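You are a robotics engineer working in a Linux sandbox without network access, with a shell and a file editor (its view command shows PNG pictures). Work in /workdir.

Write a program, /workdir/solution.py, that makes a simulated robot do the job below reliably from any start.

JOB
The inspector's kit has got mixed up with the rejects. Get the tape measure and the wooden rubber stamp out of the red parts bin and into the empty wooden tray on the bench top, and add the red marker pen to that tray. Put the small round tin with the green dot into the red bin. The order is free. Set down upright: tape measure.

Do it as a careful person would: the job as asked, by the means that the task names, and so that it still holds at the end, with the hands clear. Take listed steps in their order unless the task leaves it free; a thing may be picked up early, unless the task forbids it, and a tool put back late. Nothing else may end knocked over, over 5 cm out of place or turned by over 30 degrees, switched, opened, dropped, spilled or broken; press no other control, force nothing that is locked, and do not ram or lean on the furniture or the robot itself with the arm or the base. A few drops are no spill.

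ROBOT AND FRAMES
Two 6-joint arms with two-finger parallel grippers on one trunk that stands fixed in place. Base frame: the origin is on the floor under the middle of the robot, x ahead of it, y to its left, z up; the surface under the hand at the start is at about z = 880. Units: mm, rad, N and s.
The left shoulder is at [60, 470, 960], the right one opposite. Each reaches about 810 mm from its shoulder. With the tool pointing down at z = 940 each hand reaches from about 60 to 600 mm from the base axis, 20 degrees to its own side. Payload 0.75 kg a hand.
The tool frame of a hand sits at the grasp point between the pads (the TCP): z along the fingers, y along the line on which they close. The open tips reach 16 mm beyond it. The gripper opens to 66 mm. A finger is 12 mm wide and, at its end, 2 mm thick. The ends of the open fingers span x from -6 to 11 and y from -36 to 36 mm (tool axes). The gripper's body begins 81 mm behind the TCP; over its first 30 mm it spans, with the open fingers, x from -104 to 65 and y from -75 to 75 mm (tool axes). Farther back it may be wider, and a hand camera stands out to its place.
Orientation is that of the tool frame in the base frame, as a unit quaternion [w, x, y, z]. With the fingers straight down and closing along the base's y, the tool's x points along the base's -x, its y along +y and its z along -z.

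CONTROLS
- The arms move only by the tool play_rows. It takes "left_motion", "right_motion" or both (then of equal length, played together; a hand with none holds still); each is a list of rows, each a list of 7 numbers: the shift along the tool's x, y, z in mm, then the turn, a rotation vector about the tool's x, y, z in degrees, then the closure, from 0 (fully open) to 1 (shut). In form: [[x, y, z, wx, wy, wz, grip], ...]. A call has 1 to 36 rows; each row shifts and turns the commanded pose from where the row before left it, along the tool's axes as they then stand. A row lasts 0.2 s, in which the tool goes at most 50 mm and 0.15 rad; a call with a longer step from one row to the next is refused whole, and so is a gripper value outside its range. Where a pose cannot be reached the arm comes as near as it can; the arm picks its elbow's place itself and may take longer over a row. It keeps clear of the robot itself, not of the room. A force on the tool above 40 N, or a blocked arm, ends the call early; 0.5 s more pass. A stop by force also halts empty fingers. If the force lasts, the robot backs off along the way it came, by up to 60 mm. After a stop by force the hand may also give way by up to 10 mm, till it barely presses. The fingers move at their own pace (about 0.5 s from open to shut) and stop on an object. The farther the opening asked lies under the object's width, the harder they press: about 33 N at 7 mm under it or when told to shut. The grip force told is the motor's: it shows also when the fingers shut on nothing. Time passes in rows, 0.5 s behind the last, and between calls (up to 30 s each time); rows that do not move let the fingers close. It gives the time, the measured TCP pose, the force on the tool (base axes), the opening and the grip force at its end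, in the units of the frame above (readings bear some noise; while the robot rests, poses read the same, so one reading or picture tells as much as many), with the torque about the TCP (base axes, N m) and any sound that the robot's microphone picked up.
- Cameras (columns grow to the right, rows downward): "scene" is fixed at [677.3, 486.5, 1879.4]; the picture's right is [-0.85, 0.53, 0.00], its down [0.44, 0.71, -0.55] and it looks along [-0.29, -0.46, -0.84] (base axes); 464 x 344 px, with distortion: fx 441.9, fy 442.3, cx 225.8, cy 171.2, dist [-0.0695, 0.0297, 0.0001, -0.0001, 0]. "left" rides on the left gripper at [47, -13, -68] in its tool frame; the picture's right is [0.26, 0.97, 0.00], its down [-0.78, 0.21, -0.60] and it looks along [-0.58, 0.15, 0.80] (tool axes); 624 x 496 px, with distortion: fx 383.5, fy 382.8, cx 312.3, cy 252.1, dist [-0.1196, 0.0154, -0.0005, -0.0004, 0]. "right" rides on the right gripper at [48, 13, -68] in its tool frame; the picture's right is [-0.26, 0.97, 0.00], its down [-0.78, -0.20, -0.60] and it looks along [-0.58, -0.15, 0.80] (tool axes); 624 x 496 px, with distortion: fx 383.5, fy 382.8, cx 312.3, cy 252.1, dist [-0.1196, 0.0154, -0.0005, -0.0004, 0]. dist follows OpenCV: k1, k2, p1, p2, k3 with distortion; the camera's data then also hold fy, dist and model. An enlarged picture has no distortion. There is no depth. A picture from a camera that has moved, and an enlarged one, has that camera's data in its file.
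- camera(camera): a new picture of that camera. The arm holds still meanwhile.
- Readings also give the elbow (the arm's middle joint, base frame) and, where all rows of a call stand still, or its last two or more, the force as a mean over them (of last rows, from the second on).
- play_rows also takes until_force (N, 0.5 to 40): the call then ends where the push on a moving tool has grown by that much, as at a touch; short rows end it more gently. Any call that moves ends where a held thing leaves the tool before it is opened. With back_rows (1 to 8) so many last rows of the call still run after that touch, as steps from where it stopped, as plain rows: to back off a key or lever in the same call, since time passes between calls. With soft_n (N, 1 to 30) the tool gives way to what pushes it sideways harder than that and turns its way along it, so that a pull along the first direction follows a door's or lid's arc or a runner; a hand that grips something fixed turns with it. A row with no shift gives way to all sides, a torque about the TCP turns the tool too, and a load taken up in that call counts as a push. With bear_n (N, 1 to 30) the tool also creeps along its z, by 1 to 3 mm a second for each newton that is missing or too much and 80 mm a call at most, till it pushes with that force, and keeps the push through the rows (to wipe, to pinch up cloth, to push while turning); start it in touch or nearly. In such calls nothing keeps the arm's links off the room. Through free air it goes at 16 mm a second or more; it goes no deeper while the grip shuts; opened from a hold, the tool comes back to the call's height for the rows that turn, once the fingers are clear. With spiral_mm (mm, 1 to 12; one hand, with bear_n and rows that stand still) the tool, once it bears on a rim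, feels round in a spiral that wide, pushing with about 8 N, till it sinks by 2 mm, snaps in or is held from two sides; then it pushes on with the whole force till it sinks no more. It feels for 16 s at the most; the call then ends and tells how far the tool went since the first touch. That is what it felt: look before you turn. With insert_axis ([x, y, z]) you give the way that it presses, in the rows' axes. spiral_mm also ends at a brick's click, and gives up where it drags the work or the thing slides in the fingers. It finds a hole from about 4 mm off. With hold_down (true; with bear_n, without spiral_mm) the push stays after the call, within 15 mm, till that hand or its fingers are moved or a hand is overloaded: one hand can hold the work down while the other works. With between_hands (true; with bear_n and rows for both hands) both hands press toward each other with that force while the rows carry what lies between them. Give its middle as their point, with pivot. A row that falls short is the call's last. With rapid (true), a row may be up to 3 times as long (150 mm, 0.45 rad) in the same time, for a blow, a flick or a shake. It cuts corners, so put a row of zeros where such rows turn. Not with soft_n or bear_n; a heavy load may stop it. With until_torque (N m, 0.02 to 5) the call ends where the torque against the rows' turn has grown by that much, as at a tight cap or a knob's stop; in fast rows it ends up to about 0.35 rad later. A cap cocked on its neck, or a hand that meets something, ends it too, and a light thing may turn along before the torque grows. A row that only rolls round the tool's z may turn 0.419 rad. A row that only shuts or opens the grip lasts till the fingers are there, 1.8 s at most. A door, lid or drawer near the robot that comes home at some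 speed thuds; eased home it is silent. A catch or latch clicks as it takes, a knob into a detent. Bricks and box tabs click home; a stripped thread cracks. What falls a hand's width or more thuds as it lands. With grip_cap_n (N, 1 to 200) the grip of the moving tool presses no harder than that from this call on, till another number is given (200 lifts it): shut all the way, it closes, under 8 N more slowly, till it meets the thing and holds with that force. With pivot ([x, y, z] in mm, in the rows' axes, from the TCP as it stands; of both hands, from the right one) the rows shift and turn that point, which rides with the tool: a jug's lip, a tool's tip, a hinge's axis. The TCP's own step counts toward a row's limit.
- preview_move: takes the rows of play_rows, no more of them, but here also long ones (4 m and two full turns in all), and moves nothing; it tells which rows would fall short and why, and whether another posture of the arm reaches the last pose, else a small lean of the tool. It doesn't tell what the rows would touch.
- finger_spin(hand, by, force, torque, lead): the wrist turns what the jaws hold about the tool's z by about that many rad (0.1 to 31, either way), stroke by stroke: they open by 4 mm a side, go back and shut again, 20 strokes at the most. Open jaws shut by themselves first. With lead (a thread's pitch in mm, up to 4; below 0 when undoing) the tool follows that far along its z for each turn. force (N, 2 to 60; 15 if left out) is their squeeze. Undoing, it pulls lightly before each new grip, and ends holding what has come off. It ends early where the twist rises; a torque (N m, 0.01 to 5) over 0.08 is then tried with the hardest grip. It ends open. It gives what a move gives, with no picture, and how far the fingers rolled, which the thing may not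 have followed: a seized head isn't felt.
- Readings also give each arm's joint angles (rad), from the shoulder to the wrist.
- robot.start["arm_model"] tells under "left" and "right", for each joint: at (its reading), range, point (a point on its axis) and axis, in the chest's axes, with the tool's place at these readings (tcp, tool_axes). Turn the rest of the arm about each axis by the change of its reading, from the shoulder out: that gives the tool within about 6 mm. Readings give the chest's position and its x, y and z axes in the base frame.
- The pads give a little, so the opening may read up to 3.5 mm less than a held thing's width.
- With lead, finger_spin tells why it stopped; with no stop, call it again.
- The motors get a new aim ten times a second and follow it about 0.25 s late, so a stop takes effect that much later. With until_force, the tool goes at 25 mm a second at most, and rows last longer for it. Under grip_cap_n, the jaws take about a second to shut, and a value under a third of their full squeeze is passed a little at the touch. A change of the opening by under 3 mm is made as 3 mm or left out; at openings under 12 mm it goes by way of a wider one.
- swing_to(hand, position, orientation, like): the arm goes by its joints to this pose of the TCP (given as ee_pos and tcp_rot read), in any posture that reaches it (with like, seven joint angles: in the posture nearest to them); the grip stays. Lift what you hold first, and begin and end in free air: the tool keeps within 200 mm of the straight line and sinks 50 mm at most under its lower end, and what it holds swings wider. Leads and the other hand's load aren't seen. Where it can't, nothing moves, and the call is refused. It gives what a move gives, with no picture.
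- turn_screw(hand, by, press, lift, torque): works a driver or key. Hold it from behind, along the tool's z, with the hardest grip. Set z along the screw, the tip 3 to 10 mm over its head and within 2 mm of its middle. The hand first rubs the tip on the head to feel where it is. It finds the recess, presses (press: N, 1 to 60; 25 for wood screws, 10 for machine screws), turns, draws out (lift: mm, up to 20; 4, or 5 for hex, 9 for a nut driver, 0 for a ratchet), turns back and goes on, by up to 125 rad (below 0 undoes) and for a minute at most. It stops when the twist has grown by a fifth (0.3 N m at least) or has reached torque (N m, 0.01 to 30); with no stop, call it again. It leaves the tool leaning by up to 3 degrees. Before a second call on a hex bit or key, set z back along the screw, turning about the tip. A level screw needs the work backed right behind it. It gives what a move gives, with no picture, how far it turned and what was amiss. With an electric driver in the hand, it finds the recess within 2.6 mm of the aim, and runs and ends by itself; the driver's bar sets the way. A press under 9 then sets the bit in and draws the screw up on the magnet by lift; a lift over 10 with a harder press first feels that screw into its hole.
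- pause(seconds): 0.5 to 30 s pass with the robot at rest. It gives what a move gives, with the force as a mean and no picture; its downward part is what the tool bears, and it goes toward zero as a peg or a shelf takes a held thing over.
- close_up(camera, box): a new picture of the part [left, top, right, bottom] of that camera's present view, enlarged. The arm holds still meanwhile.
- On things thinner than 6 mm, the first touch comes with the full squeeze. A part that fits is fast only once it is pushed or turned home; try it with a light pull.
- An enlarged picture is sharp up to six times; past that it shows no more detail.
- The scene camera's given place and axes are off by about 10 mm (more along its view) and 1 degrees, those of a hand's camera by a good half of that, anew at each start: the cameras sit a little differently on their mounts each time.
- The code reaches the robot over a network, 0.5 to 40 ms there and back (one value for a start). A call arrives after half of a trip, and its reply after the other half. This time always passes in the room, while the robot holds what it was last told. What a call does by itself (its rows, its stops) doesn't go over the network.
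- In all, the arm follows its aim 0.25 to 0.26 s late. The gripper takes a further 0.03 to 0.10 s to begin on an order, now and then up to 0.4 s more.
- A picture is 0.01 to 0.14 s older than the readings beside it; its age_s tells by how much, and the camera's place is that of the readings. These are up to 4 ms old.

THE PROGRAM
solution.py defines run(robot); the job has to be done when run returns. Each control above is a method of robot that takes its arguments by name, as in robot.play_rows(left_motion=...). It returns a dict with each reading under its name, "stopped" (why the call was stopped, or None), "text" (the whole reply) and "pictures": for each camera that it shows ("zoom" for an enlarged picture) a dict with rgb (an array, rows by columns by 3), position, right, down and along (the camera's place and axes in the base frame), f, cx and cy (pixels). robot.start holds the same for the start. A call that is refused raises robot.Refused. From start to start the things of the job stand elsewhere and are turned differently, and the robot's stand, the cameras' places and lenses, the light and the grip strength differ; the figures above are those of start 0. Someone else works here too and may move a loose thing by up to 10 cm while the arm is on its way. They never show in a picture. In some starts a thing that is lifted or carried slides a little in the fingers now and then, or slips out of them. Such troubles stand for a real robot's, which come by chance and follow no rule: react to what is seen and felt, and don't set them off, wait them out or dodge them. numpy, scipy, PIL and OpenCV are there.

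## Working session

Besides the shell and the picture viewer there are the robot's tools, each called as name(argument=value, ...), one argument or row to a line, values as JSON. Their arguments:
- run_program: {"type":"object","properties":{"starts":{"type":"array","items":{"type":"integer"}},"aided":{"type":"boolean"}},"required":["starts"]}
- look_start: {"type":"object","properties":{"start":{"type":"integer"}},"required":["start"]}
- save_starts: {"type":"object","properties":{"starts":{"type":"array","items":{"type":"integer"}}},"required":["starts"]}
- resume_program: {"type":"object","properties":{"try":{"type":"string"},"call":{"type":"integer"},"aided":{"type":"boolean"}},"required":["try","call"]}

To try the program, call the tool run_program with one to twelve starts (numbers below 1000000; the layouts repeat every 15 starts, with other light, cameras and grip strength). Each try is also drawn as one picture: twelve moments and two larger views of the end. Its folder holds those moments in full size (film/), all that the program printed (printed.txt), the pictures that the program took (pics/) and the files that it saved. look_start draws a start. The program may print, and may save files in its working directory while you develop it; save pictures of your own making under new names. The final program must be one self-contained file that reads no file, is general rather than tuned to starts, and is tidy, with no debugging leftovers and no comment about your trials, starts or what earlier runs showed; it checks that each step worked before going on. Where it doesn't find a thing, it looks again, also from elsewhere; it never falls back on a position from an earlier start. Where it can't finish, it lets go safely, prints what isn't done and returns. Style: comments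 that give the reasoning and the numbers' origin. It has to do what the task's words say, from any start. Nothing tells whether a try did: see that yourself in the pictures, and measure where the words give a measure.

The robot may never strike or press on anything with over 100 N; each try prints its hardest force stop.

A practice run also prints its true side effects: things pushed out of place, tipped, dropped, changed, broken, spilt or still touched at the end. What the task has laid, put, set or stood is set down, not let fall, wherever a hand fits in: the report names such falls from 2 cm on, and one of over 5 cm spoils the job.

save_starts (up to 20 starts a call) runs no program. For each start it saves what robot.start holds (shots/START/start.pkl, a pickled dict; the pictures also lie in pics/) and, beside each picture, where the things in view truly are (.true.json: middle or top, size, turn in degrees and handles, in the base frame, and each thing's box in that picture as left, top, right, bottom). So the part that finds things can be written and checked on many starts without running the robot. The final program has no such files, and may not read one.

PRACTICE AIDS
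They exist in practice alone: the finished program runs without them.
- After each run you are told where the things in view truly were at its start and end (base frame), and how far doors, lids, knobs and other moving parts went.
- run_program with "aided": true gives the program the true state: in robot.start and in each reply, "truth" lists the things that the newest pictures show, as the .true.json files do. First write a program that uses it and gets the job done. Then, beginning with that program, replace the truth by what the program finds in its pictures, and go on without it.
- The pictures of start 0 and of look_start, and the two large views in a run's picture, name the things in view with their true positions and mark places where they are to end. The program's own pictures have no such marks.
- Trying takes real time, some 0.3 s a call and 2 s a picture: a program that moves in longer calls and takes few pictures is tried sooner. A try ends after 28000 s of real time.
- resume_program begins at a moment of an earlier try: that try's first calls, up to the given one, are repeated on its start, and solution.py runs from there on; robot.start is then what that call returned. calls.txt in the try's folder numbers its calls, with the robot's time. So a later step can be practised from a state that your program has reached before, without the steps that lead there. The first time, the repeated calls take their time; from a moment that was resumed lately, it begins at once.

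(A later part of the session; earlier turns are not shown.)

```bash
cd /workdir; cat dev/common.py; cat dev/cat.py; grep -E "look " runs/053_start2/trace.txt | sed -n 20,42p | cut -c1-100; ls runs/053_start2/ov | sed -n 20,45p | tr '\n' ' '
```

```text
import sys, pickle, time, glob
sys.path.insert(0,'/workdir/dev')
src=''.join(open(f).read() for f in sorted(glob.glob('/workdir/src/*.py')))
src=src.replace("        # The containers and the tin's dot are told","        self.means = np.array([0, edges, main, second, seen[3] / (sizes[3] + 1)])\n        # The containers and the tin's dot are told").replace("        return best if best.quality","        self.best = best\n        return best if best.quality")
open('/workdir/dev/cat.py','w').write(src)
from cat import *
World.__init__.__defaults__=({},)
def grid(ims,n,scale=1,path='/workdir/viz/a.png'):
    H=max(i.shape[0] for i in ims);W=max(i.shape[1] for i in ims)
    ims=[np.pad(i,((0,H-i.shape[0]),(0,W-i.shape[1]),(0,0))) for i in ims]; ims+=[np.zeros_like(ims[0])]*(-len(ims)%n)
    g=np.vstack([np.hstack(ims[k:k+n]) for k in range(0,len(ims),n)])
    cv2.imwrite(path,cv2.resize(g,None,fx=scale,fy=scale,interpolation=cv2.INTER_AREA))
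def bgr(v): return ((255*np.clip(v.rgb[:,:,::-1]/255.,0,1)**0.7).astype(np.uint8)*v.valid[...,None]).copy()
def draw(v,bodies,im=None,col=(0,255,0),spacing=3):
    if im is None: im=bgr(v)
    X,N=v.outline(bodies,spacing)
    for u in v.project(X): cv2.circle(im,tuple(np.round(u).astype(int)),0,col,-1)
    return im
def tr(r,name,key='centre'):
    for t in r['truth']:
        if name in t['name'] and key in t: return t
np.set_printoptions(suppress=True,linewidth=200,precision=2)
_C={}
def load(run):
    if run not in _C: _C.clear(); _C[run]=pickle.load(open(f'/workdir/runs/{run}/calls.pkl','rb'))
    return _C[run]
def looks(run): return [kw[0][0] for k,kw,r in load(run) if k=='world']
def replay(run,n):
    """world and view just after look n"""
    C=load(run)
    for i,(k,kw,r) in enumerate(C):
        if k=='world' and kw[0][0]==n:
            _,h,gap,st=kw[0]; w=World.__new__(World); w.__dict__=pickle.loads(st); w.notes=[]; reply=C[i-1][2]
            v=View(reply['pictures'][h],w.greys[h]); v.hand=h; v.gap=gap; v.camera=w.mounts[h]; v.free=v.valid&~v.mask(finger_corners(gap,-55),4); v.camera=w.camera(v); v.reply=reply
            return w,v
def ev_img(v,e):
    a=list(e.values()); a=(a+a)[:2]
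    return (np.dstack([a[1],a[0],a[0]])*v.free[...,None]*127+127).astype(np.uint8)

def records(pattern='*'):
    for f in sorted(glob.glob(f'/workdir/ds/{pattern}.pkl')): yield from pickle.load(open(f,'rb'))
def record(run,n): return [r for r in records(run) if r['n']==n][0]
def revive(r,load=True):
    w=World(); w.__dict__.update(pickle.loads(r['world'])); h=r['hand']; w.lost=dict(w.lost)
    v=View(r['pic'],w.greys[h]); v.hand=h; v.gap=r['gap']
    v.told_tool=v.camera@inv(w.told_mounts[h]) if hasattr(w,'told_mounts') else w.told
    v.camera=w.mounts[h]; v.free=v.valid&~v.mask(finger_corners(r['gap'],-55)+root_corners(r['gap']),4)
    c=getattr(w,'carrying',None)
    if c and load: v.covered=v.mask(bodies_of(c[1],inv(c[3])),30)
    v.camera=w.camera(v); return w,v
def true_frame(w,name,t):
    c,yaw,tilt,fz=t
    if tilt>8 and name!='pen': return None
    f=flat_pose(c[0],c[1],880.,np.radians(yaw+90*(name in LANDMARKS))); f=w.resting(name,f)
    return f if abs(middle_of(name,f)[2]-c[2])<5 else None
"""Sort the inspector's kit: tape measure, stamp and marker into the tray, tin into the bin.

The arms read their own pose some degrees off and the cameras sit loosely, so the program
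first calibrates itself: each hand camera against its own fingers, and each arm against the
outlines of the bin and the tray. Things are found by fitting their shapes to colour maps.
Every pick and set-down is planned with a model of the hand, checked by a picture and by the
finger gap, and planned anew from fresh pictures whenever the scene is not as expected.

Units are mm, rad and N; poses are 4 x 4 matrices in the base frame.
"""
from collections import Counter, namedtuple
from copy import copy
from functools import cached_property, reduce
from itertools import takewhile

import cv2
import numpy as np
from scipy.spatial import ConvexHull
from scipy.spatial.transform import Rotation

BENCH_Z = 880.0  # given with the job; what is left of it goes into each arm's calibration
HANDS = ("left", "right")


# ---------------------------------------------------------------------------------- geometry

def rot(vector):
    return Rotation.from_rotvec(vector).as_matrix()


def rotvec(matrix):
    return Rotation.from_matrix(matrix).as_rotvec()


def about(axis, angle):
    """Turn(s) about the x (0), y (1) or z (2) axis."""
    i, j = (axis + 1) % 3, (axis + 2) % 3
    turn = np.zeros(np.shape(angle) + (3, 3))
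    turn[..., axis, axis] = 1
    turn[..., i, i] = turn[..., j, j] = np.cos(angle)
    turn[..., j, i] = np.sin(angle)
    turn[..., i, j] = -np.sin(angle)
    return turn


def pose(turn=np.eye(3), place=(0, 0, 0)):
    """Pose(s) from turn(s) and place(s), which are broadcast against each other."""
    result = np.zeros(np.broadcast_shapes(np.shape(turn)[:-2], np.shape(place)[:-1]) + (4, 4))
    result[..., :3, :3], result[..., :3, 3], result[..., 3, 3] = turn, place, 1
    return result


def flat_pose(x, y, z, yaw):
    return pose(about(2, yaw), np.stack(np.broadcast_arrays(x, y, z), -1))


def raised(poses, height):
    return flat_pose(0, 0, height, 0) @ poses


def apply(poses, points):
    return points @ np.swapaxes(poses[..., :3, :3], -1, -2) + poses[..., None, :3, 3]


def inv(poses):
    return np.linalg.inv(poses)


def yaw_of(poses):
    return np.arctan2(poses[..., 1, 0], poses[..., 0, 0])


def distance(a, b):
    return np.linalg.norm(a[..., :3, 3] - b[..., :3, 3], axis=-1)


def angle_between(a, b):
    return np.linalg.norm(rotvec(a[:3, :3].T @ b[:3, :3]))


def combinations(*axes):
    """Every combination of the axes' values, as one flat array for each axis."""
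    return [a.ravel() for a in np.meshgrid(*axes, indexing="ij")]


def ramp(value, low, high):
    return np.clip((value - low) / (high - low), 0, 1)


class Solid:
    """A convex body, with the colour that it shows in pictures."""

    def __init__(self, corners, colour=None):
        self.hull = ConvexHull(np.asarray(corners, float))
        self.corners = self.hull.points[self.hull.vertices]
        self.planes = np.unique(self.hull.equations.round(4), axis=0)
        self.colour = colour

    def gap(self, points):
        """Distance of points from the body: below 0 inside, on the safe side near edges."""
        return (points @ self.planes[:, :3].T + self.planes[:, 3]).max(-1)

    def skin(self, count):
        """Points spread evenly over the surface (steps of the plastic number's powers)."""
        faces = self.hull.points[self.hull.simplices]
        a, b = faces[:, 1] - faces[:, 0], faces[:, 2] - faces[:, 0]
        area = np.cumsum(np.linalg.norm(np.cross(a, b), axis=1))
        k = np.arange(count) + 0.5
        i = np.searchsorted(area, k / count * area[-1])
        uv = k[:, None] * [0.7548777, 0.5698403] % 1
        uv = np.where(uv.sum(1, keepdims=True) > 1, 1 - uv, uv)
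        return faces[i, 0] + uv[:, :1] * a[i] + uv[:, 1:] * b[i]

    def shell(self, spacing):
        """Corners and surface points, about that far apart."""
        return np.vstack([self.corners, self.skin(int(self.hull.area / spacing ** 2))])


def box(xs, ys, zs):
    return np.stack(combinations(xs, ys, zs), 1)


def circle(radius, count=16):
    angle = np.arange(count) * 2 * np.pi / count
    return radius * np.c_[np.cos(angle), np.sin(angle)]


def lathe(*profile):
    """Corners of a body turned about z, from (radius, z) pairs."""
    return np.array([[x, y, z] for radius, z in profile for x, y in circle(radius)])


def slab(outline, ys):
    """Corners of an outline in the x-z plane, drawn out along y."""
    return np.array([[x, y, z] for x, z in outline for y in ys])


# ------------------------------------------------------------------------------------ shapes
# All sizes were measured in calibrated pictures. A thing's frame lies in the middle of its
# foot, with x along its length.

def bin_shape():
    """235 x 150 x 125, 3 mm walls that taper downward, the front (-x) cut down to 71."""
    def corner(sx, sy, z, degrees, inset=0.0):
        half_x, half_y = 112.7 + 5.0 * z / 125, 72.2 + 3.1 * z / 125
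        a = np.radians(degrees)
        return [sx * (half_x - 5 + (5 - inset) * np.cos(a)),
                sy * (half_y - 5 + (5 - inset) * np.sin(a)), z]

    both, arc = (-1, 1), (0, 45, 90)
    walls = [[corner(sx, sy, z, a) for sx in both for sy in both for z in (3, 4) for a in arc],
             [corner(1, sy, z, a) for sy in both for z in (3, 125) for a in arc],
             [corner(-1, sy, z, a) for sy in both for z in (3, 71) for a in arc],
             box((104, 114), (-68, 68), (107, 119))]  # the lip inside the back wall
    for sy in both:
        walls.append([corner(sx, sy, z, 90, inset)
                      for sx in both for z in (3, 125) for inset in (0, 3)])
        walls.append([corner(-1, sy, z, a) for z in (3, 125) for a in arc]
                     + [[corner(-1, sy, z, 0)[0], sy * 63, z] for z in (3, 125)])
    label = Solid(box((-117.5, -114), (-54, 54), (35, 63)), "label")
    return [Solid(wall, "red") for wall in walls] + [label]


def tray_shape():
    """249 x 145 x 27; the floor reaches up to the tops of the thin ribs that cross it."""
    x, y = 124.6, 72.7
    walls = [box((-x, x), (-y, y), (0, FLOORS["tray"]))]
    for s in (-1, 1):
        walls += [box((s * 118, s * x), (-y, y), (0, 27.3)),
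                  box((-x, x), (s * 68, s * y), (0, 27.3))]
    return [Solid(wall, "wood") for wall in walls]


def rod(radius, start, end):
    return lathe((radius, start), (radius, end))[:, [2, 0, 1]] + [0, 0, 9]


FLOORS = {"bin": 4.0, "tray": 9.0}  # what things stand on, above the bench
INSIDE = {"bin": (110.0, 69.0), "tray": (118.0, 68.0)}  # half length and width at the floor
TAPE_SIDE = np.vstack([circle(33.5) + [0, 33.5], [(-35, 0), (35, 0), (35, 24), (-35, 24)]])
SHAPES = {
    "bin": bin_shape(),
    "tray": tray_shape(),
    "tape": [Solid(slab(TAPE_SIDE, (-16, 16)), "case"),
             Solid(slab(circle(25) + [0, 33.5], (-17.5, -16)), "face"),
             Solid(slab(circle(25) + [0, 33.5], (16, 17.5)), "face"),
             Solid(slab([(16, 64), (18, 66), (29, 56), (27, 54)], (-6, 6)), "face")],
    "stamp": [Solid(lathe((13.3, 52), (13.3, 69), (5, 78)), "knob"),
              Solid(lathe((6, 22), (6, 52)), "knob"),
              Solid(box((-31, 31), (-15, 15), (0, 22)), "block")],
    "pen": [Solid(rod(9, 20.5, 67.5), "cap"), Solid(rod(8.5, -61, 20.5), "barrel"),
            Solid(rod(8, -67.5, -61), "cap")],
    "tin": [Solid(lathe((7.7, 13.8), (7.7, 14)), "dot"),
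            Solid(lathe((26, 0), (26, 14)), "metal")],
}
CORNERS = {name: np.vstack([solid.corners for solid in shape]) for name, shape in SHAPES.items()}
MIDDLES = {name: (corners.min(0) + corners.max(0)) / 2 for name, corners in CORNERS.items()}
SHELLS = {name: np.vstack([solid.shell(9) for solid in shape]) for name, shape in SHAPES.items()}
# The ways in which a thing can come to rest after a fall, besides standing on its foot.
FALLEN = {"tape": [*about(0, np.radians([90, -90, 55, -55]))],  # flat; leaning on something
          "stamp": [about(0, np.pi / 2), about(1, 1.88)],  # on the block's side; on its end
          "tin": [about(0, np.pi)]}
# The equipment along the back of the bench, as keep-out boxes in the frame of the bin.
EQUIPMENT = [Solid(box((111, 450), (50, 600), (0, 190))),  # green can, scale
             Solid(box((205, 450), (-470, -270), (0, 340))),  # metal frame
             Solid(box((150, 450), (-900, 50), (0, 45)))]  # filled trays
BENCH_FRONT = -170.0  # in that frame too
LANDMARKS = ("bin", "tray")
LABELS = {"tape": "tape measure", "stamp": "rubber stamp", "pen": "marker pen", "tin": "tin"}

# The hand in the tool frame. The fingers were fitted to their outlines in the hand cameras,
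# the rest was measured in close-ups of the scene camera.
FULL_GAP = 66.0
PAD = np.array([4.0, 0.0, 11.0])  # the middle between the pads, 5 mm behind the tips
HAND_BODY = np.vstack([Solid(corners).shell(9) for corners in (
    box((-20, 20), (-75, 75), (-105, -81)),  # rail
    box((-35, 35), (-45, 45), (-106, -102)),  # plate behind the rail
    box((41, 65), (-22, 22), (-91, -69)),  # hand camera, on either side of the middle
    slab([(-22, -87), (-34, -87), (-110, -122), (-68, -142), (-22, -135)], (-21, 21)),  # bracket
    slab([(-101, -98), (-110, -122), (-72, -140), (-63, -116)], (-21, 21)),  # the block on it
    box((-35, 35), (-35, 35), (-230, -106)),  # motor and wrist
)])


def finger_corners(gap, root):
    """Both fingers, as wedges from the tips back to z = root: x from, x to, y from, y to."""
    tip = np.array([-0.8, 8.95, 0.15, 1.63])
    back = tip + (np.array([-17.2, 18.3, 4.6, 22.0]) - tip) * (16 - root) / 46
    return [np.vstack([box(e[:2], side * (gap / 2 + e[2:]), [z])
                       for e, z in ((tip, 16), (back, root))]) for side in (-1, 1)]


def root_corners(gap):
    """Both fingers from z = -30 back to the rail."""
    root = np.vstack([box((-17, 18), (4, 22), [-30]), box((-28, 28), (4, 24), [-58]),
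                      box((-22, 22), (4, 24), [-81])]) + [0, gap / 2, 0]
    return [root * [1, side, 1] for side in (-1, 1)]


FINGER = np.vstack([Solid(both[1]).shell(7) for both in (finger_corners(0, -30), root_corners(0))])


def finger_points(gap):
    finger = FINGER + [0, gap / 2, 0]
    return np.vstack([finger, finger * [1, -1, 1]])


def hand_points(gap):
    return np.vstack([HAND_BODY, finger_points(gap)])


# -------------------------------------------------------------------------------- kinematics
# Link lengths and ranges are those of robot.start["arm_model"]. The joints are: waist,
# shoulder, elbow, forearm roll, wrist pitch, wrist roll. The left arm's turns are mirrored.

MIRROR = {"left": -1.0, "right": 1.0}
SHOULDER = {"left": np.array([60.0, 470.0, 960.0]), "right": np.array([60.0, -470.0, 960.0])}
UPPER_ARM, FOREARM, HAND_LENGTH = np.array([60.0, 0.0, 300.0]), 300.0, 199.7
# Stretched, the wrist is 606 from the shoulder; the rest is left for making up the arm's sag.
WRIST_REACH = 594.0
MAX_PITCH, MAX_ROLL = 2.12, 2.93  # the ranges, less room for joint offsets and friction
MIN_PITCH = 0.4  # nearer to a straight wrist, its two roll joints swing about


def forward(hand, q):
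    s = MIRROR[hand]
    waist = about(2, s * q[0])
    forearm = waist @ about(1, q[1] + q[2])
    tool = forearm @ about(2, s * q[3]) @ about(1, q[4]) @ about(2, s * q[5])
    return pose(tool, SHOULDER[hand] + waist @ about(1, q[1]) @ UPPER_ARM
                + FOREARM * forearm[:, 2] + HAND_LENGTH * tool[:, 2])


def inverse(hand, tools):
    """Elbow-up joint angles for tool pose(s), and the wrist's distance from the shoulder."""
    s, upper = MIRROR[hand], np.linalg.norm(UPPER_ARM)
    bend = np.arctan2(UPPER_ARM[0], UPPER_ARM[2])
    wrist = tools[..., :3, 3] - HAND_LENGTH * tools[..., :3, 2] - SHOULDER[hand]
< truncated lines 334-1624 >
...ers) for corners in zip(*(
                bodies_of(move.name, inv(self.tool) @ raised(held, -slide))
                for slide in (0, SLIDES[move.name])))]
        return self.world.observe(self.hand, picture, self.told, self.gap, load)


# --------------------------------------------------------------------------------------- job

def outlook(x, y, z, degrees, lean=0.0):
    return pointing_down((x, y, z), np.radians(degrees), np.radians(lean))


def outlook_over(frame, degrees=0):
    """The hand and its pose that bring a place into the open upper part of the picture."""
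    place = frame[:3, 3] + about(2, np.radians(degrees)) @ [-80, 20 * np.sign(frame[1, 3]), 0]
    x, y = np.clip(place[:2], [260, -480], [420, 480])
    return nearer_hand(frame), outlook(x, y, 1135, degrees)


# Each hand waits before its own shoulder and looks across the bench, above all but the frame.
PARKED = {"left": outlook(320, 430, 1150, -75), "right": outlook(320, -450, 1150, 75)}
TRIES = 30  # grasps for one thing; a fruitless search for it or for a way to grasp it counts as 3


class Job:
    def __init__(self, robot):
        self.robot, self.world = robot, World(robot.start["pictures"])
        self.arms = {hand: Arm(robot, self.world, hand) for hand in HANDS}
        self.tries = Counter()

    # Looking

    def park(self, hand):
        if distance(self.arms[hand].tool, PARKED[hand]) > 60:
            self.arms[hand].travel(PARKED[hand])

    def go(self, hand, goal, within=None):
        """Takes a hand somewhere, once the other one is out of its way."""
        self.park("right" if hand == "left" else "left")
        self.arms[hand].travel(goal, within)

    def look(self, hand):
        """Updates all things from the hand's view, those that are known first."""
        view, held = self.arms[hand].look(), [arm.carrying.name for arm in self.arms.values()
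                                              if arm.carrying]
        for name in sorted(GOALS, key=lambda name: name not in self.world.poses):
            if name not in held and not self.unknown(LANDMARKS):
                self.world.sight(view, name)

    def look_from(self, hand, tool):
        self.go(hand, tool)
        self.look(hand)

    def outlooks(self, names):
        """Places to look from: over where the things were last, across the bench, down into the
        containers, and then over the rest of the bench."""
        lost = self.world.lost
        yield from [outlook_over(lost[name]) for name in names if name in lost]
        yield from PARKED.items()
        for name in LANDMARKS:
            if name in self.world.poses:
                yield outlook_over(self.world.poses[name])
        for x, y, degrees in ((330, 300, 0), (400, 300, 90), (400, 150, -90), (400, 100, 90)):
            yield "left", outlook(x, y, 1140, degrees, -10)
            yield "right", outlook(x, -y, 1140, -degrees, -10)

    def unknown(self, names):
        return [name for name in names if name not in self.world.poses]

    def survey(self, names, least=0):
        """Looks from one place after another until these things are known."""
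        for count, (hand, tool) in enumerate(self.outlooks(self.unknown(names))):
            if count >= least and not self.unknown(names):
                break
            self.look_from(hand, tool)

    def is_home(self, name):
        frame, goal = self.world.poses.get(name), GOALS[name]
        return (frame is not None and goal in self.world.poses
                and self.world.share_inside(name, frame, goal) > 0.97
                and (name != "tape" or frame[2, 2] > 0.9))

    # Handling

    def home_in(self, move):
        """Brings the hand over the thing, guided by pictures."""
        name, arm, world, grip = move.name, self.arms[move.hand], self.world, move.grip
        planned = world.poses[name]
        world.tried.append(planned @ move.grasp)
        if not grip.opening:  # for a drag; shut fingers fit into corners where open ones do not
            arm.set_opening(0)
        self.go(move.hand, raised(planned @ move.grasp, HOVER), within=3)
        for _ in range(3):
            if not world.sight(arm.look(), name) or self.unknown(LANDMARKS):
                world.lose(name)
                raise Setback(f"the {LABELS[name]} is not where it was")
            frame = world.poses[name]
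            if (distance(frame, planned) > 20 or angle_between(frame, planned) > 0.35
                    or Planner(world, name).grasp_room(frame, grip, move.grasp[None]) < LEAST_ROOM):
                raise Setback(f"the {LABELS[name]} lies otherwise than planned for")
            hover = within_reach(move.hand, raised(frame @ move.grasp, HOVER))
            if distance(arm.tool, hover) < 5 and angle_between(arm.tool, hover) < 0.08:
                break
            arm.move(hover, 10, within=3)
        arm.set_opening(grip.opening)
        entry = frame @ run_up(name, grip, move.grasp)
        arm.reach(shaft(move.hand, raised(entry, 14), HOVER - 14, 8)[::-1], 2, tries=3)

    def drag(self, move):
        """Slides the thing below the hand to its spot."""
        arm = self.arms[move.hand]
        start, end = (frame @ move.grasp for frame in (self.world.poses[move.name], self.spot()))
        arm.follow(shaft(move.hand, start, 14, 4)[::-1] + path_between(move.hand, start, end, 5),
                   touching=True)
        self.world.disturb(move.name)
        arm.lift(45)  # the fingers are to open above the bin's walls
        arm.withdraw()

    def pick(self, move):
        """Shuts the fingers on the thing below the hand, and lifts it."""
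        name, arm, world, grip = move.name, self.arms[move.hand], self.world, move.grip
        for grasp in [run_up(name, grip, move.grasp), move.grasp][0 if grip.run_up else 1:]:
            # Friction alone leaves the hand up to 6 mm short.
            arm.move(world.poses[name] @ grasp, 4, within=2, tries=2, blocked=8)
        if world.sight(arm.look(), name) and distance(arm.tool, world.poses[name] @ move.grasp) > 8:
            raise Setback(f"the {LABELS[name]} is not between the fingers")
        arm.set_opening(0)
        world.disturb(name)
        if abs(arm.gap - grip.width) > (2.5 if grip is CHORD_GRIP else 6):  # short chords slip
            raise Setback(f"the fingers missed the {LABELS[name]}")
        arm.carrying = move
        arm.lift(25)
        if name == "tin":  # dropped from as high as the bin's walls, it could roll off the bench
            arm.go_inland()

    def check_spot(self, move):
        """Keeps the spot for a load if it is still free and in reach, or else aims at the best
        other one: in the thing's container, or failing that on the bench."""
        planner, spot = Planner(self.world, move.name), self.spot()
        for spots in (lambda: (spot[None], np.zeros(1)), lambda: planner.container_spots(spot),
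                      lambda: planner.bench_spots(spot, [move.hand])):
            best = planner.best_set_down(move.hand, spot, move.grip, move.grasp[None], np.zeros(1),
                                         *spots())
            if best[0] < np.inf:
                self.aim_at(move.name, best[2])
                return

    def put(self, hand):
        """Carries the load to its spot, checks the spot by a picture, and sets the load down."""
        arm = self.arms[hand]
        move = arm.carrying

        def above_spot():
            return raised(self.spot() @ move.grasp, SLIDES[move.name] + RUN_IN)

        self.go(hand, above_spot(), within=4)
        for _ in range(3):
            self.look(hand)
            self.survey(LANDMARKS)
            self.check_spot(move)
            hover = within_reach(hand, above_spot())
            if distance(arm.tool, hover) < 10 and angle_between(arm.tool, hover) < 0.15:
                break
            self.go(hand, above_spot(), within=4)
        self.release(arm, self.spot())
        self.look(hand)

    def aim_at(self, name, spot):
        """Notes a spot relative to a container, whose pose is corrected with every picture."""
        self.ground = self.world.container_of(name, spot) or "bin"
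        self.local_spot = inv(self.world.last_poses[self.ground]) @ spot

    def spot(self):
        return self.world.last_poses[self.ground] @ self.local_spot

    def release(self, arm, spot):
        """Sets the load down on a spot below it, and draws the fingers up clear of it."""
        move = arm.carrying
        arm.touch_down(spot @ move.grasp, SLIDES[move.name])
        self.world.settle(move.name, spot)
        del self.world.unsettled[move.name]
        arm.carrying = None
        arm.set_opening(release_gap(move.grip))
        if move.grip.run_up:
            arm.move(arm.tool @ inv(move.grasp) @ run_up(move.name, move.grip, move.grasp), 4)
        arm.withdraw()

    def free_hands(self):
        """Ends with both hands open and clear. A load is set down, never let fall."""
        for hand, arm in self.arms.items():
            if arm.carrying:
                self.put(hand)
            elif arm.opening < FULL_GAP:
                arm.set_opening(max(arm.opening, min(arm.gap + 16, FULL_GAP)))
                arm.withdraw()

    # The whole

    def pending(self, names):
        """A thing that fell into its container still has to be taken up and set down properly."""
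        return [name for name in names if self.tries[name] < TRIES
                and (name in self.world.unsettled or not self.is_home(name))]

    def next_move(self):
        """What to do next; None if nothing is left that can be done."""
        for stage in STAGES:
            while True:
                names = self.pending(stage)
                if not names:
                    break
                self.survey([*LANDMARKS, *names])
                self.survey(LANDMARKS)  # one may have been lost from sight on the way
                if self.unknown(LANDMARKS):
                    return None
                names = self.pending(names)
                known = [name for name in names if name in self.world.poses]
                move = "tape" in known and rescue_move(self.world) or next_move(self.world, known)
                if move:
                    return move
                for name in names:
                    self.tries[name] += 3
                    if name in self.world.poses:  # it may lie otherwise than it seemed
                        degrees = (0, 90, -90)[self.tries[name] // 3 % 3]
                        self.look_from(*outlook_over(self.world.poses[name], degrees))
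        return None

    def work(self):
        surveyed = inspected = False
        for _ in range(5 * TRIES):
            try:
                if not surveyed:  # four views from different sides calibrate both arms
                    self.survey([*LANDMARKS, *GOALS], least=4)
                    surveyed = True
                self.free_hands()
                move = self.next_move()
                if move:
                    inspected = False
                    self.tries[move.name] += 1
                    self.aim_at(move.name, move.spot)
                    self.home_in(move)
                    if move.grip.width:
                        self.pick(move)
                        self.put(move.hand)
                    else:
                        self.drag(move)
                elif inspected or self.unknown(LANDMARKS):
                    break
                else:
                    for name in LANDMARKS:
                        self.look_from(*outlook_over(self.world.last_poses[name]))
                    inspected = True
            except (Setback, self.robot.Refused) as setback:
                print(setback)

    def wind_up(self):
        """Puts down what is still held right where it is, and draws both hands back."""
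        for hand, arm in self.arms.items():
            try:
                if arm.carrying:
                    held = arm.tool @ inv(arm.carrying.grasp)
                    self.release(arm, self.world.resting(arm.carrying.name, held))
                self.park(hand)
            except (Setback, self.robot.Refused) as setback:
                print(setback)


def run(robot):
    job = Job(robot)
    job.work()
    job.wind_up()
    for name, goal in GOALS.items():
        if not job.is_home(name):
            print(f"Not done: the {LABELS[name]} was not seen in its place in the {goal}.")
[94] look right [ 312.9  -90.3 1133.1] yaw-0 lean-0 side0 gap 65.9 n=1 med=0.00 bin [417.8 118.9] 0 
[99] look left [ 363.6  181.6 1135. ] yaw-0 lean-0 side-0 gap 65.7 n=1 med=0.00 bin [418.  118.8] 0 
[102] look left [ 322.4  431.2 1147.2] yaw-75 lean0 side-0 gap 65.7 n=1 med=0.00 bin [417.8 119. ] 0
[104] look right [ 319.3 -450.7 1148.3] yaw75 lean-0 side0 gap 65.9 n=1 med=0.00 bin [417.7 119. ] 0
[108] look left [ 338.   138.4 1135. ] yaw0 lean-0 side0 gap 65.7 n=1 med=0.00 bin [418.2 119.1] 0 t
[113] look right [ 312.2  -89.5 1133.3] yaw-0 lean-0 side-0 gap 65.9 n=1 med=0.00 bin [417.9 119. ] 
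[119] look left [ 330.7  299.6 1140.6] yaw-0 lean-10 side-0 gap 65.7 n=1 med=0.00 bin [418.2 119. ] 
[123] look right [ 329.3 -300.1 1142.3] yaw0 lean-10 side0 gap 65.9 n=1 med=0.00 bin [417.9 118.9] -
[128] look left [ 400.1  299.2 1139.6] yaw90 lean-10 side-0 gap 65.7 n=1 med=0.00 bin [417.9 118.9] 
[133] look right [ 400.  -299.4 1140.5] yaw-90 lean-10 side-0 gap 65.9 n=1 med=0.00 bin [417.9 118.9
[138] look left [ 399.5  149.9 1138.6] yaw-90 lean-3 side7 gap 65.7 n=1 med=0.00 bin [417.6 118.9] 0
[143] look right [ 398.5 -149.6 1138.8] yaw89 lean-4 side-7 gap 65.9 n=1 med=0.00 bin [417.6 118.9] 
[147] look left [ 397.6   98.1 1145. ] yaw90 lean-13 side-4 gap 65.7 n=1 med=0.00 bin [417.2 118.9] 
[150] look right [ 400.8 -100.9 1141.6] yaw-90 lean-13 side4 gap 65.9 n=1 med=0.00 bin [417.5 119.3]
[155] look left [ 362.1  181.3 1134.6] yaw0 lean-0 side0 gap 65.7 n=1 med=0.00 bin [417.8 119.2] -0 
[158] look left [ 321.8  432.9 1149.5] yaw-75 lean-0 side-0 gap 65.7 n=1 med=0.00 bin [417.4 119.3] 
[160] look right [ 318.9 -450.7 1148.1] yaw75 lean-0 side-0 gap 65.9 n=1 med=0.00 bin [417.2 119.2] 
[164] look left [ 338.2  138.1 1136. ] yaw-0 lean-0 side-0 gap 65.7 n=1 med=0.00 bin [417.7 119.4] -
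[169] look right [ 312.4  -89.7 1136.2] yaw-0 lean0 side0 gap 65.9 n=1 med=0.00 bin [417.6 119.3] -0
[175] look left [ 330.4  299.  1140. ] yaw0 lean-10 side-0 gap 65.7 n=1 med=0.00 bin [417.9 119.2] -
[180] look right [ 331.  -300.  1139.9] yaw-0 lean-10 side-0 gap 65.9 n=1 med=0.00 bin [417.9 119.2]
[185] look left [ 400.9  299.1 1140.5] yaw90 lean-10 side-0 gap 65.7 n=1 med=0.00 bin [417.9 119.2] 
[190] look right [ 400.9 -299.3 1140.4] yaw-90 lean-10 side-0 gap 65.9 n=1 med=0.00 bin [417.9 119.2
0094.jpg 0099.jpg 0102.jpg 0104.jpg 0108.jpg 0113.jpg 0119.jpg 0123.jpg 0128.jpg 0133.jpg 0138.jpg 0143.jpg 0147.jpg 0150.jpg 0155.jpg 0158.jpg 0160.jpg 0164.jpg 0169.jpg 0175.jpg 0180.jpg 0185.jpg 0190.jpg 0196.jpg 0202.jpg 0206.jpg 
```

```bash
cd /workdir; cat src/30_view.py; sed -n 1,110p src/20_models.py
```

```text
# ---------------------------------------------------------------------------------- pictures

class View:
    """One picture, undistorted and white-balanced, with its camera's pose and colour maps."""

    def __init__(self, picture, grey=None):
        axes = np.stack([picture["right"], picture["down"], picture["along"]], 1)
        self.camera = pose(Rotation.from_matrix(axes).as_matrix(), picture["position"])
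        self.f, self.centre = picture["f"], np.array([picture["cx"], picture["cy"]], float)
        rgb = picture["rgb"]
        height, width = rgb.shape[:2]
        self.valid = np.ones((height, width), bool)
        if picture.get("dist") is not None:
            border = int(0.07 * width)  # room for the corners that the lens has pulled in
            lens = np.array([[self.f, 0, self.centre[0]],
                             [0, picture["fy"], self.centre[1]], [0, 0, 1]])
            self.centre += border
            ideal = np.array([[self.f, 0, self.centre[0]], [0, self.f, self.centre[1]], [0, 0, 1]])
            x, y = cv2.initUndistortRectifyMap(
                lens, np.array(picture["dist"], float), None, ideal,
                (width + 2 * border, height + 2 * border), cv2.CV_32FC1)
            rgb = cv2.remap(rgb, x, y, cv2.INTER_LINEAR, borderMode=cv2.BORDER_REPLICATE)
            self.valid = (x > 1) & (y > 1) & (x < width - 2) & (y < height - 2)
        self.free = self.valid  # pixels that the hand's own fingers do not cover
        self.covered = np.zeros_like(self.valid)  # pixels that the hand's load may cover
        rgb = cv2.GaussianBlur(rgb.astype(np.float32), (0, 0), 0.8)
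        self.grey = self.bench_grey(rgb) if grey is None else grey
        gain = 140 / self.grey
        self.rgb = np.minimum(rgb * gain, 250 * gain.min()).astype(np.float32)  # glare stays white
        self.maps = self.colour_maps()
        self.to_edge = self.edge_distance()

    def bench_grey(self, rgb):
        """The colour of the grey bench, which is the brighter half of what has little colour."""
        pixels = rgb[self.valid][::7]
        tint = np.linalg.norm(np.diff(np.log(pixels + 4), axis=1), axis=1)
        pixels = pixels[(tint < 0.25) & (pixels[:, 1] > 50)]
        return np.median(pixels[pixels[:, 1] >= np.percentile(pixels[:, 1], 40)], axis=0)

    def colour_maps(self):
        """How much each pixel is of each colour, 0 to 1. The hand's shadow takes up to two thirds
        of the light, so hues are ratios of channels, and darkness comes in grades. The limits lie
        between the values measured on the things and on their grounds."""
        log = np.log(self.rgb + 3)
        rg, gb = log[..., 0] - log[..., 1], log[..., 1] - log[..., 2]
        value = self.rgb.max(2)
        lit = ramp(value, 12, 24)
        wood = ramp(gb, 0.12, 0.3) * ramp(rg, 0.04, 0.13) * ramp(gb - 0.6 * rg, -0.03, 0.1) * lit
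        pale_green = ramp(self.rgb[..., 1] - self.rgb[..., 0], 6, 15)  # under the glare of metal
        return {
            "red": ramp(rg - 0.9 * np.maximum(gb, 0), 0.08, 0.35) * lit,
            "wood": wood,
            "blue": (ramp(-gb, 0.15, 0.35) * ramp(rg + gb, 0.45, 0.2)
                     * ramp(self.rgb[..., 2], 18, 30)),
            "green": np.maximum(ramp(-rg, 0.05, 0.15), pale_green) * ramp(gb, -0.02, 0.05) * lit,
            "plain": np.minimum(ramp(np.hypot(rg, gb), 0.45, 0.25), 1 - wood),
            "dark": ramp(value, 115, 25),
            "warm": ramp(cv2.GaussianBlur(rg + gb, (0, 0), 2), 0.012, 0.028),  # bare tin
        }

    def edge_distance(self):
        """Pixels to the nearest sharp edge. Things have such edges, shadows have none; the
        scale of brightness is one on which the grain is about even."""
        level = cv2.GaussianBlur(400 * np.log(self.rgb / 35 + 1), (0, 0), 1)
        slopes = [cv2.Sobel(level, cv2.CV_32F, k, 1 - k).astype(np.int16) for k in (1, 0)]
        return cv2.distanceTransform(~cv2.Canny(*slopes, 55, 85, L2gradient=True), cv2.DIST_L2, 3)

    def in_camera(self, points):
        return (points - self.camera[:3, 3]) @ self.camera[:3, :3]

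    def project(self, points):
        local = self.in_camera(points)
        return local[..., :2] / np.maximum(local[..., 2:], 1) * self.f + self.centre

    def at_height(self, pixel, z):
        ray = self.camera[:3, :3] @ np.r_[(pixel - self.centre) / self.f, 1]
        return self.camera[:3, 3] + ray * (z - self.camera[2, 3]) / min(ray[2], -1e-3)

    def sample(self, image, pixels):
        """The image's values at an array of places; 0 outside the picture."""
        if pixels.size == 0:
            return np.zeros(pixels.shape[:-1], np.float32)
        rows = pixels.reshape(len(pixels), -1, 2).astype(np.float32)
        values = cv2.remap(np.asarray(image, np.float32), rows, None, cv2.INTER_LINEAR)
        return values.reshape(pixels.shape[:-1])

    def silhouette(self, corners, near=12.0):
        """The corners that outline a convex body, after cutting it off just before the lens."""
        depth = self.in_camera(corners)[:, 2]
        front = depth > near
        if not front.any():
            return None
        i, j = np.nonzero(front[:, None] & ~front)
        share = ((depth[i] - near) / (depth[i] - depth[j]))[:, None]
        corners = np.vstack([corners[front], corners[i] + share * (corners[j] - corners[i])])
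        order = cv2.convexHull(self.project(corners).astype(np.float32), returnPoints=False)
        return corners[order[:, 0]]

    def mask(self, bodies, grow=0):
        mask = np.zeros(self.valid.shape, np.uint8)
        for rim in map(self.silhouette, bodies):
            if rim is not None:
                cv2.fillPoly(mask, [np.round(self.project(rim) * 8).astype(np.int32)], 1, shift=3)
        return cv2.dilate(mask, np.ones((2 * grow + 1,) * 2, np.uint8)) > 0

    def depth_of(self, solids, frame):
        """For each pixel, how far along the view the solids begin."""
        depth = np.full(self.valid.shape, 1e4, np.float32)
        eye = inv(frame) @ self.camera
        for solid in solids:
            v, u = np.nonzero(self.mask([apply(frame, solid.corners)]))
            height = solid.planes[:, :3] @ eye[:3, 3] + solid.planes[:, 3]
            facing = height > 0
            if len(u) and facing.any():
                rays = np.c_[(np.c_[u, v] - self.centre) / self.f, np.ones(len(u))]
                slope = rays @ (solid.planes[facing, :3] @ eye[:3, :3]).T
                entry = (height[facing] / np.maximum(-slope, 1e-6)).max(1)
                farthest = self.in_camera(apply(frame, solid.corners))[:, 2].max()
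                depth[v, u] = np.minimum(depth[v, u], np.minimum(entry, farthest))
        return depth

    def outline(self, bodies, spacing=7):
        """Points on the joint outline of convex bodies, and its outward normals in pixels."""
        points, normals = [np.zeros((0, 3))], [np.zeros((0, 2))]
        for rim in map(self.silhouette, bodies):
            if rim is None:
                continue
            pixels, depth = self.project(rim), self.in_camera(rim)[:, 2]
            sides = np.roll(pixels, -1, 0) - pixels
            lengths = np.linalg.norm(sides, axis=1)
            starts = np.r_[0, np.cumsum(lengths)]
            along = np.arange(spacing / 2, starts[-1], max(spacing, starts[-1] / 2000))
            i = np.searchsorted(starts, along, "right") - 1
            j = (i + 1) % len(rim)
            t = (along - starts[i]) / lengths[i]
            t = t * depth[i] / (t * depth[i] + (1 - t) * depth[j])  # even in the picture
            points.append(rim[i] + t[:, None] * (rim[j] - rim[i]))
            normals.append(sides[i][:, ::-1] * [1, -1] / lengths[i, None])
        points, normals = np.vstack(points), np.vstack(normals)
        pixels = self.project(points)
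        keep = ((self.sample(self.free, pixels) > 0.9)
                & (self.sample(self.mask(bodies), pixels + 2.5 * normals) < 0.1))
        return points[keep], normals[keep]

    def match(self, bodies, inside, outside, level, reach):
        """Pairs points of the bodies' outline with the step from inside to outside that lies
        within reach pixels of each. The step's exact place is where level falls fastest."""
        points, normals = self.outline(bodies)
        pixels = self.project(points)
        shifts = np.arange(-reach, reach + 1)

        def along(image, offsets):
            return self.sample(image, pixels[:, None] + offsets[..., None] * normals[:, None])

        def fall(image):  # mean of the 4 pixels before each shift less that of the 4 behind
            line = along(image, np.arange(-reach - 4, reach + 5)[None])
            return sum(line[:, k:k + len(shifts)] * np.sign(4 - k) / 4 for k in range(9))

        strength = np.minimum(fall(inside), -fall(outside))
        best = np.argmax(strength * (1 - 0.4 * (shifts / reach) ** 2), axis=1)
        offset, fine = shifts[best].astype(float), np.arange(-3, 3.1, 0.5)
        for _ in range(2):
            drop = np.maximum(-np.diff(along(level, offset[:, None] + fine), axis=1), 0) ** 2
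            offset += np.clip(drop @ (fine[1:] - 0.25) / (drop.sum(1) + 1e-6), -1.5, 1.5)
        good = strength[np.arange(len(best)), best] > 0.4
        return points[good], normals[good], (pixels + offset[:, None] * normals)[good]


def robust_fit(misfit, x, prior, information, scale):
    """Gauss-Newton steps on misfits in pixels, with Cauchy weights and a Gaussian prior.
    Neighbouring outline points share their errors, so each counts as if 3 pixels unsure.
    Returns the estimate and its information matrix."""
    for _ in range(3):
        error = misfit(x)
        jacobian = np.stack([(misfit(x + 1e-4 * unit) - error) / 1e-4
                             for unit in np.eye(len(x))], 1)
        weighted = jacobian.T / (1 + (error / scale) ** 2) / max(3, scale) ** 2
        total = information + weighted @ jacobian
        x = x - np.linalg.solve(total, weighted @ error + information @ (x - prior))
    return x, total


def fit_mount(views, mount, gap):
    """The hand camera's true pose in the tool frame, from the outline of the black fingers.
    Dark things behind them would mislead the fit. So it takes views with different backdrops, and
    first tries all shifts up to 26 mm (four times their spread) for black within the outline."""
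    def misfit(x):
        for view in views:
            view.camera = pose(rot(x[3:]) @ mount[:3, :3], mount[:3, 3] + x[:3])
        return ((view.project(points) - found) * normals).sum(1)

    def uncut(arrays):  # the model's fingers end where the real ones go on
        return [array[arrays[0][:, 2] > -22] for array in arrays]

    first, fingers = views[0], finger_corners(gap, -30)
    blacks = [ramp(view.rgb.max(2), 85, 25) * view.valid for view in views]
    first.camera = mount
    points, normals = uncut(first.outline(fingers))
    shifts = np.stack(combinations(*[np.arange(-26, 27, 2.0)] * 3), 1)
    pixels = first.project(points - shifts[:, None])
    inside, outside = (first.sample(sum(blacks), pixels + way * normals).sum(1) for way in (-7, 7))
    x, found = np.r_[shifts[np.argmax(2 * inside - outside)], 0, 0, 0], first.project(points)
    information = np.diag(np.array([7, 4, 7, 0.007, 0.007, 0.007]) ** -2.0)
    for reach in (25, 15, 8, 4):
        misfit(x)
        matches = [view.match(fingers, black, view.valid - black, -view.rgb[..., 1], reach)
                   for view, black in zip(views, blacks)]
        points, normals, found = uncut([np.vstack(arrays) for arrays in zip(*matches)])
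        x, _ = robust_fit(misfit, x, np.zeros(6), information, max(reach / 5, 0.7))
    misfit(x)
    return first.camera


# ------------------------------------------------------------------------------------ shapes
# All sizes were measured in calibrated pictures. A thing's frame lies in the middle of its
# foot, with x along its length.

def bin_shape():
    """235 x 150 x 125, 3 mm walls that taper downward, the front (-x) cut down to 71."""
    def corner(sx, sy, z, degrees, inset=0.0):
        half_x, half_y = 112.7 + 5.0 * z / 125, 72.2 + 3.1 * z / 125
        a = np.radians(degrees)
        return [sx * (half_x - 5 + (5 - inset) * np.cos(a)),
                sy * (half_y - 5 + (5 - inset) * np.sin(a)), z]

    both, arc = (-1, 1), (0, 45, 90)
    walls = [[corner(sx, sy, z, a) for sx in both for sy in both for z in (3, 4) for a in arc],
             [corner(1, sy, z, a) for sy in both for z in (3, 125) for a in arc],
             [corner(-1, sy, z, a) for sy in both for z in (3, 71) for a in arc],
             box((104, 114), (-68, 68), (107, 119))]  # the lip inside the back wall
    for sy in both:
        walls.append([corner(sx, sy, z, 90, inset)
                      for sx in both for z in (3, 125) for inset in (0, 3)])
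        walls.append([corner(-1, sy, z, a) for z in (3, 125) for a in arc]
                     + [[corner(-1, sy, z, 0)[0], sy * 63, z] for z in (3, 125)])
    label = Solid(box((-117.5, -114), (-54, 54), (35, 63)), "label")
    return [Solid(wall, "red") for wall in walls] + [label]


def tray_shape():
    """249 x 145 x 27; the floor reaches up to the tops of the thin ribs that cross it."""
    x, y = 124.6, 72.7
    walls = [box((-x, x), (-y, y), (0, FLOORS["tray"]))]
    for s in (-1, 1):
        walls += [box((s * 118, s * x), (-y, y), (0, 27.3)),
                  box((-x, x), (s * 68, s * y), (0, 27.3))]
    return [Solid(wall, "wood") for wall in walls]


def rod(radius, start, end):
    return lathe((radius, start), (radius, end))[:, [2, 0, 1]] + [0, 0, 9]


FLOORS = {"bin": 4.0, "tray": 9.0}  # what things stand on, above the bench
INSIDE = {"bin": (110.0, 69.0), "tray": (118.0, 68.0)}  # half length and width at the floor
TAPE_SIDE = np.vstack([circle(33.5) + [0, 33.5], [(-35, 0), (35, 0), (35, 24), (-35, 24)]])
SHAPES = {
    "bin": bin_shape(),
    "tray": tray_shape(),
    "tape": [Solid(slab(TAPE_SIDE, (-16, 16)), "case"),
             Solid(slab(circle(25) + [0, 33.5], (-17.5, -16)), "face"),
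             Solid(slab(circle(25) + [0, 33.5], (16, 17.5)), "face"),
             Solid(slab([(16, 64), (18, 66), (29, 56), (27, 54)], (-6, 6)), "face")],
    "stamp": [Solid(lathe((13.3, 52), (13.3, 69), (5, 78)), "knob"),
              Solid(lathe((6, 22), (6, 52)), "knob"),
              Solid(box((-31, 31), (-15, 15), (0, 22)), "block")],
    "pen": [Solid(rod(9, 20.5, 67.5), "cap"), Solid(rod(8.5, -61, 20.5), "barrel"),
            Solid(rod(8, -67.5, -61), "cap")],
    "tin": [Solid(lathe((7.7, 13.8), (7.7, 14)), "dot"),
            Solid(lathe((26, 0), (26, 14)), "metal")],
}
CORNERS = {name: np.vstack([solid.corners for solid in shape]) for name, shape in SHAPES.items()}
MIDDLES = {name: (corners.min(0) + corners.max(0)) / 2 for name, corners in CORNERS.items()}
SHELLS = {name: np.vstack([solid.shell(9) for solid in shape]) for name, shape in SHAPES.items()}
# The ways in which a thing can come to rest after a fall, besides standing on its foot.
FALLEN = {"tape": [*about(0, np.radians([90, -90, 55, -55]))],  # flat; leaning on something
          "stamp": [about(0, np.pi / 2), about(1, 1.88)],  # on the block's side; on its end
          "tin": [about(0, np.pi), about(0, np.pi / 2)]}  # on its lid; on its rim
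# The equipment along the back of the bench, as keep-out boxes in the frame of the bin.
EQUIPMENT = [Solid(box((111, 450), (50, 600), (0, 190))),  # green can, scale
             Solid(box((205, 450), (-470, -270), (0, 340))),  # metal frame
             Solid(box((150, 450), (-900, 50), (0, 45)))]  # filled trays
BENCH_FRONT = -170.0  # in that frame too
LANDMARKS = ("bin", "tray")
LABELS = {"tape": "tape measure", "stamp": "rubber stamp", "pen": "marker pen", "tin": "tin"}

# The hand in the tool frame. The fingers were fitted to their outlines in the hand cameras,
# the rest was measured in close-ups of the scene camera.
FULL_GAP = 66.0
PAD = np.array([4.0, 0.0, 11.0])  # the middle between the pads, 5 mm behind the tips
HAND_BODY = np.vstack([Solid(corners).shell(9) for corners in (
    box((-20, 20), (-75, 75), (-105, -81)),  # rail
    box((-35, 35), (-45, 45), (-106, -102)),  # plate behind the rail
    box((41, 65), (-22, 22), (-91, -69)),  # hand camera, on either side of the middle
    slab([(-22, -87), (-34, -87), (-110, -122), (-68, -142), (-22, -135)], (-21, 21)),  # bracket
    slab([(-101, -98), (-110, -122), (-72, -140), (-63, -116)], (-21, 21)),  # the block on it
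    box((-35, 35), (-35, 35), (-230, -106)),  # motor and wrist
)])


def finger_corners(gap, root):
    """Both fingers, as wedges from the tips back to z = root: x from, x to, y from, y to."""
    tip = np.array([-0.8, 8.95, 0.15, 1.63])
    back = tip + (np.array([-17.2, 18.3, 4.6, 22.0]) - tip) * (16 - root) / 46
    return [np.vstack([box(e[:2], side * (gap / 2 + e[2:]), [z])
                       for e, z in ((tip, 16), (back, root))]) for side in (-1, 1)]


def root_corners(gap):
    """Both fingers from z = -30 back to the rail."""
    root = np.vstack([box((-17, 18), (4, 22), [-30]), box((-28, 28), (4, 24), [-58]),
                      box((-22, 22), (4, 24), [-81])]) + [0, gap / 2, 0]
    return [root * [1, side, 1] for side in (-1, 1)]


FINGER = np.vstack([Solid(both[1]).shell(7) for both in (finger_corners(0, -30), root_corners(0))])


def finger_points(gap):
    finger = FINGER + [0, gap / 2, 0]
    return np.vstack([finger, finger * [1, -1, 1]])
```

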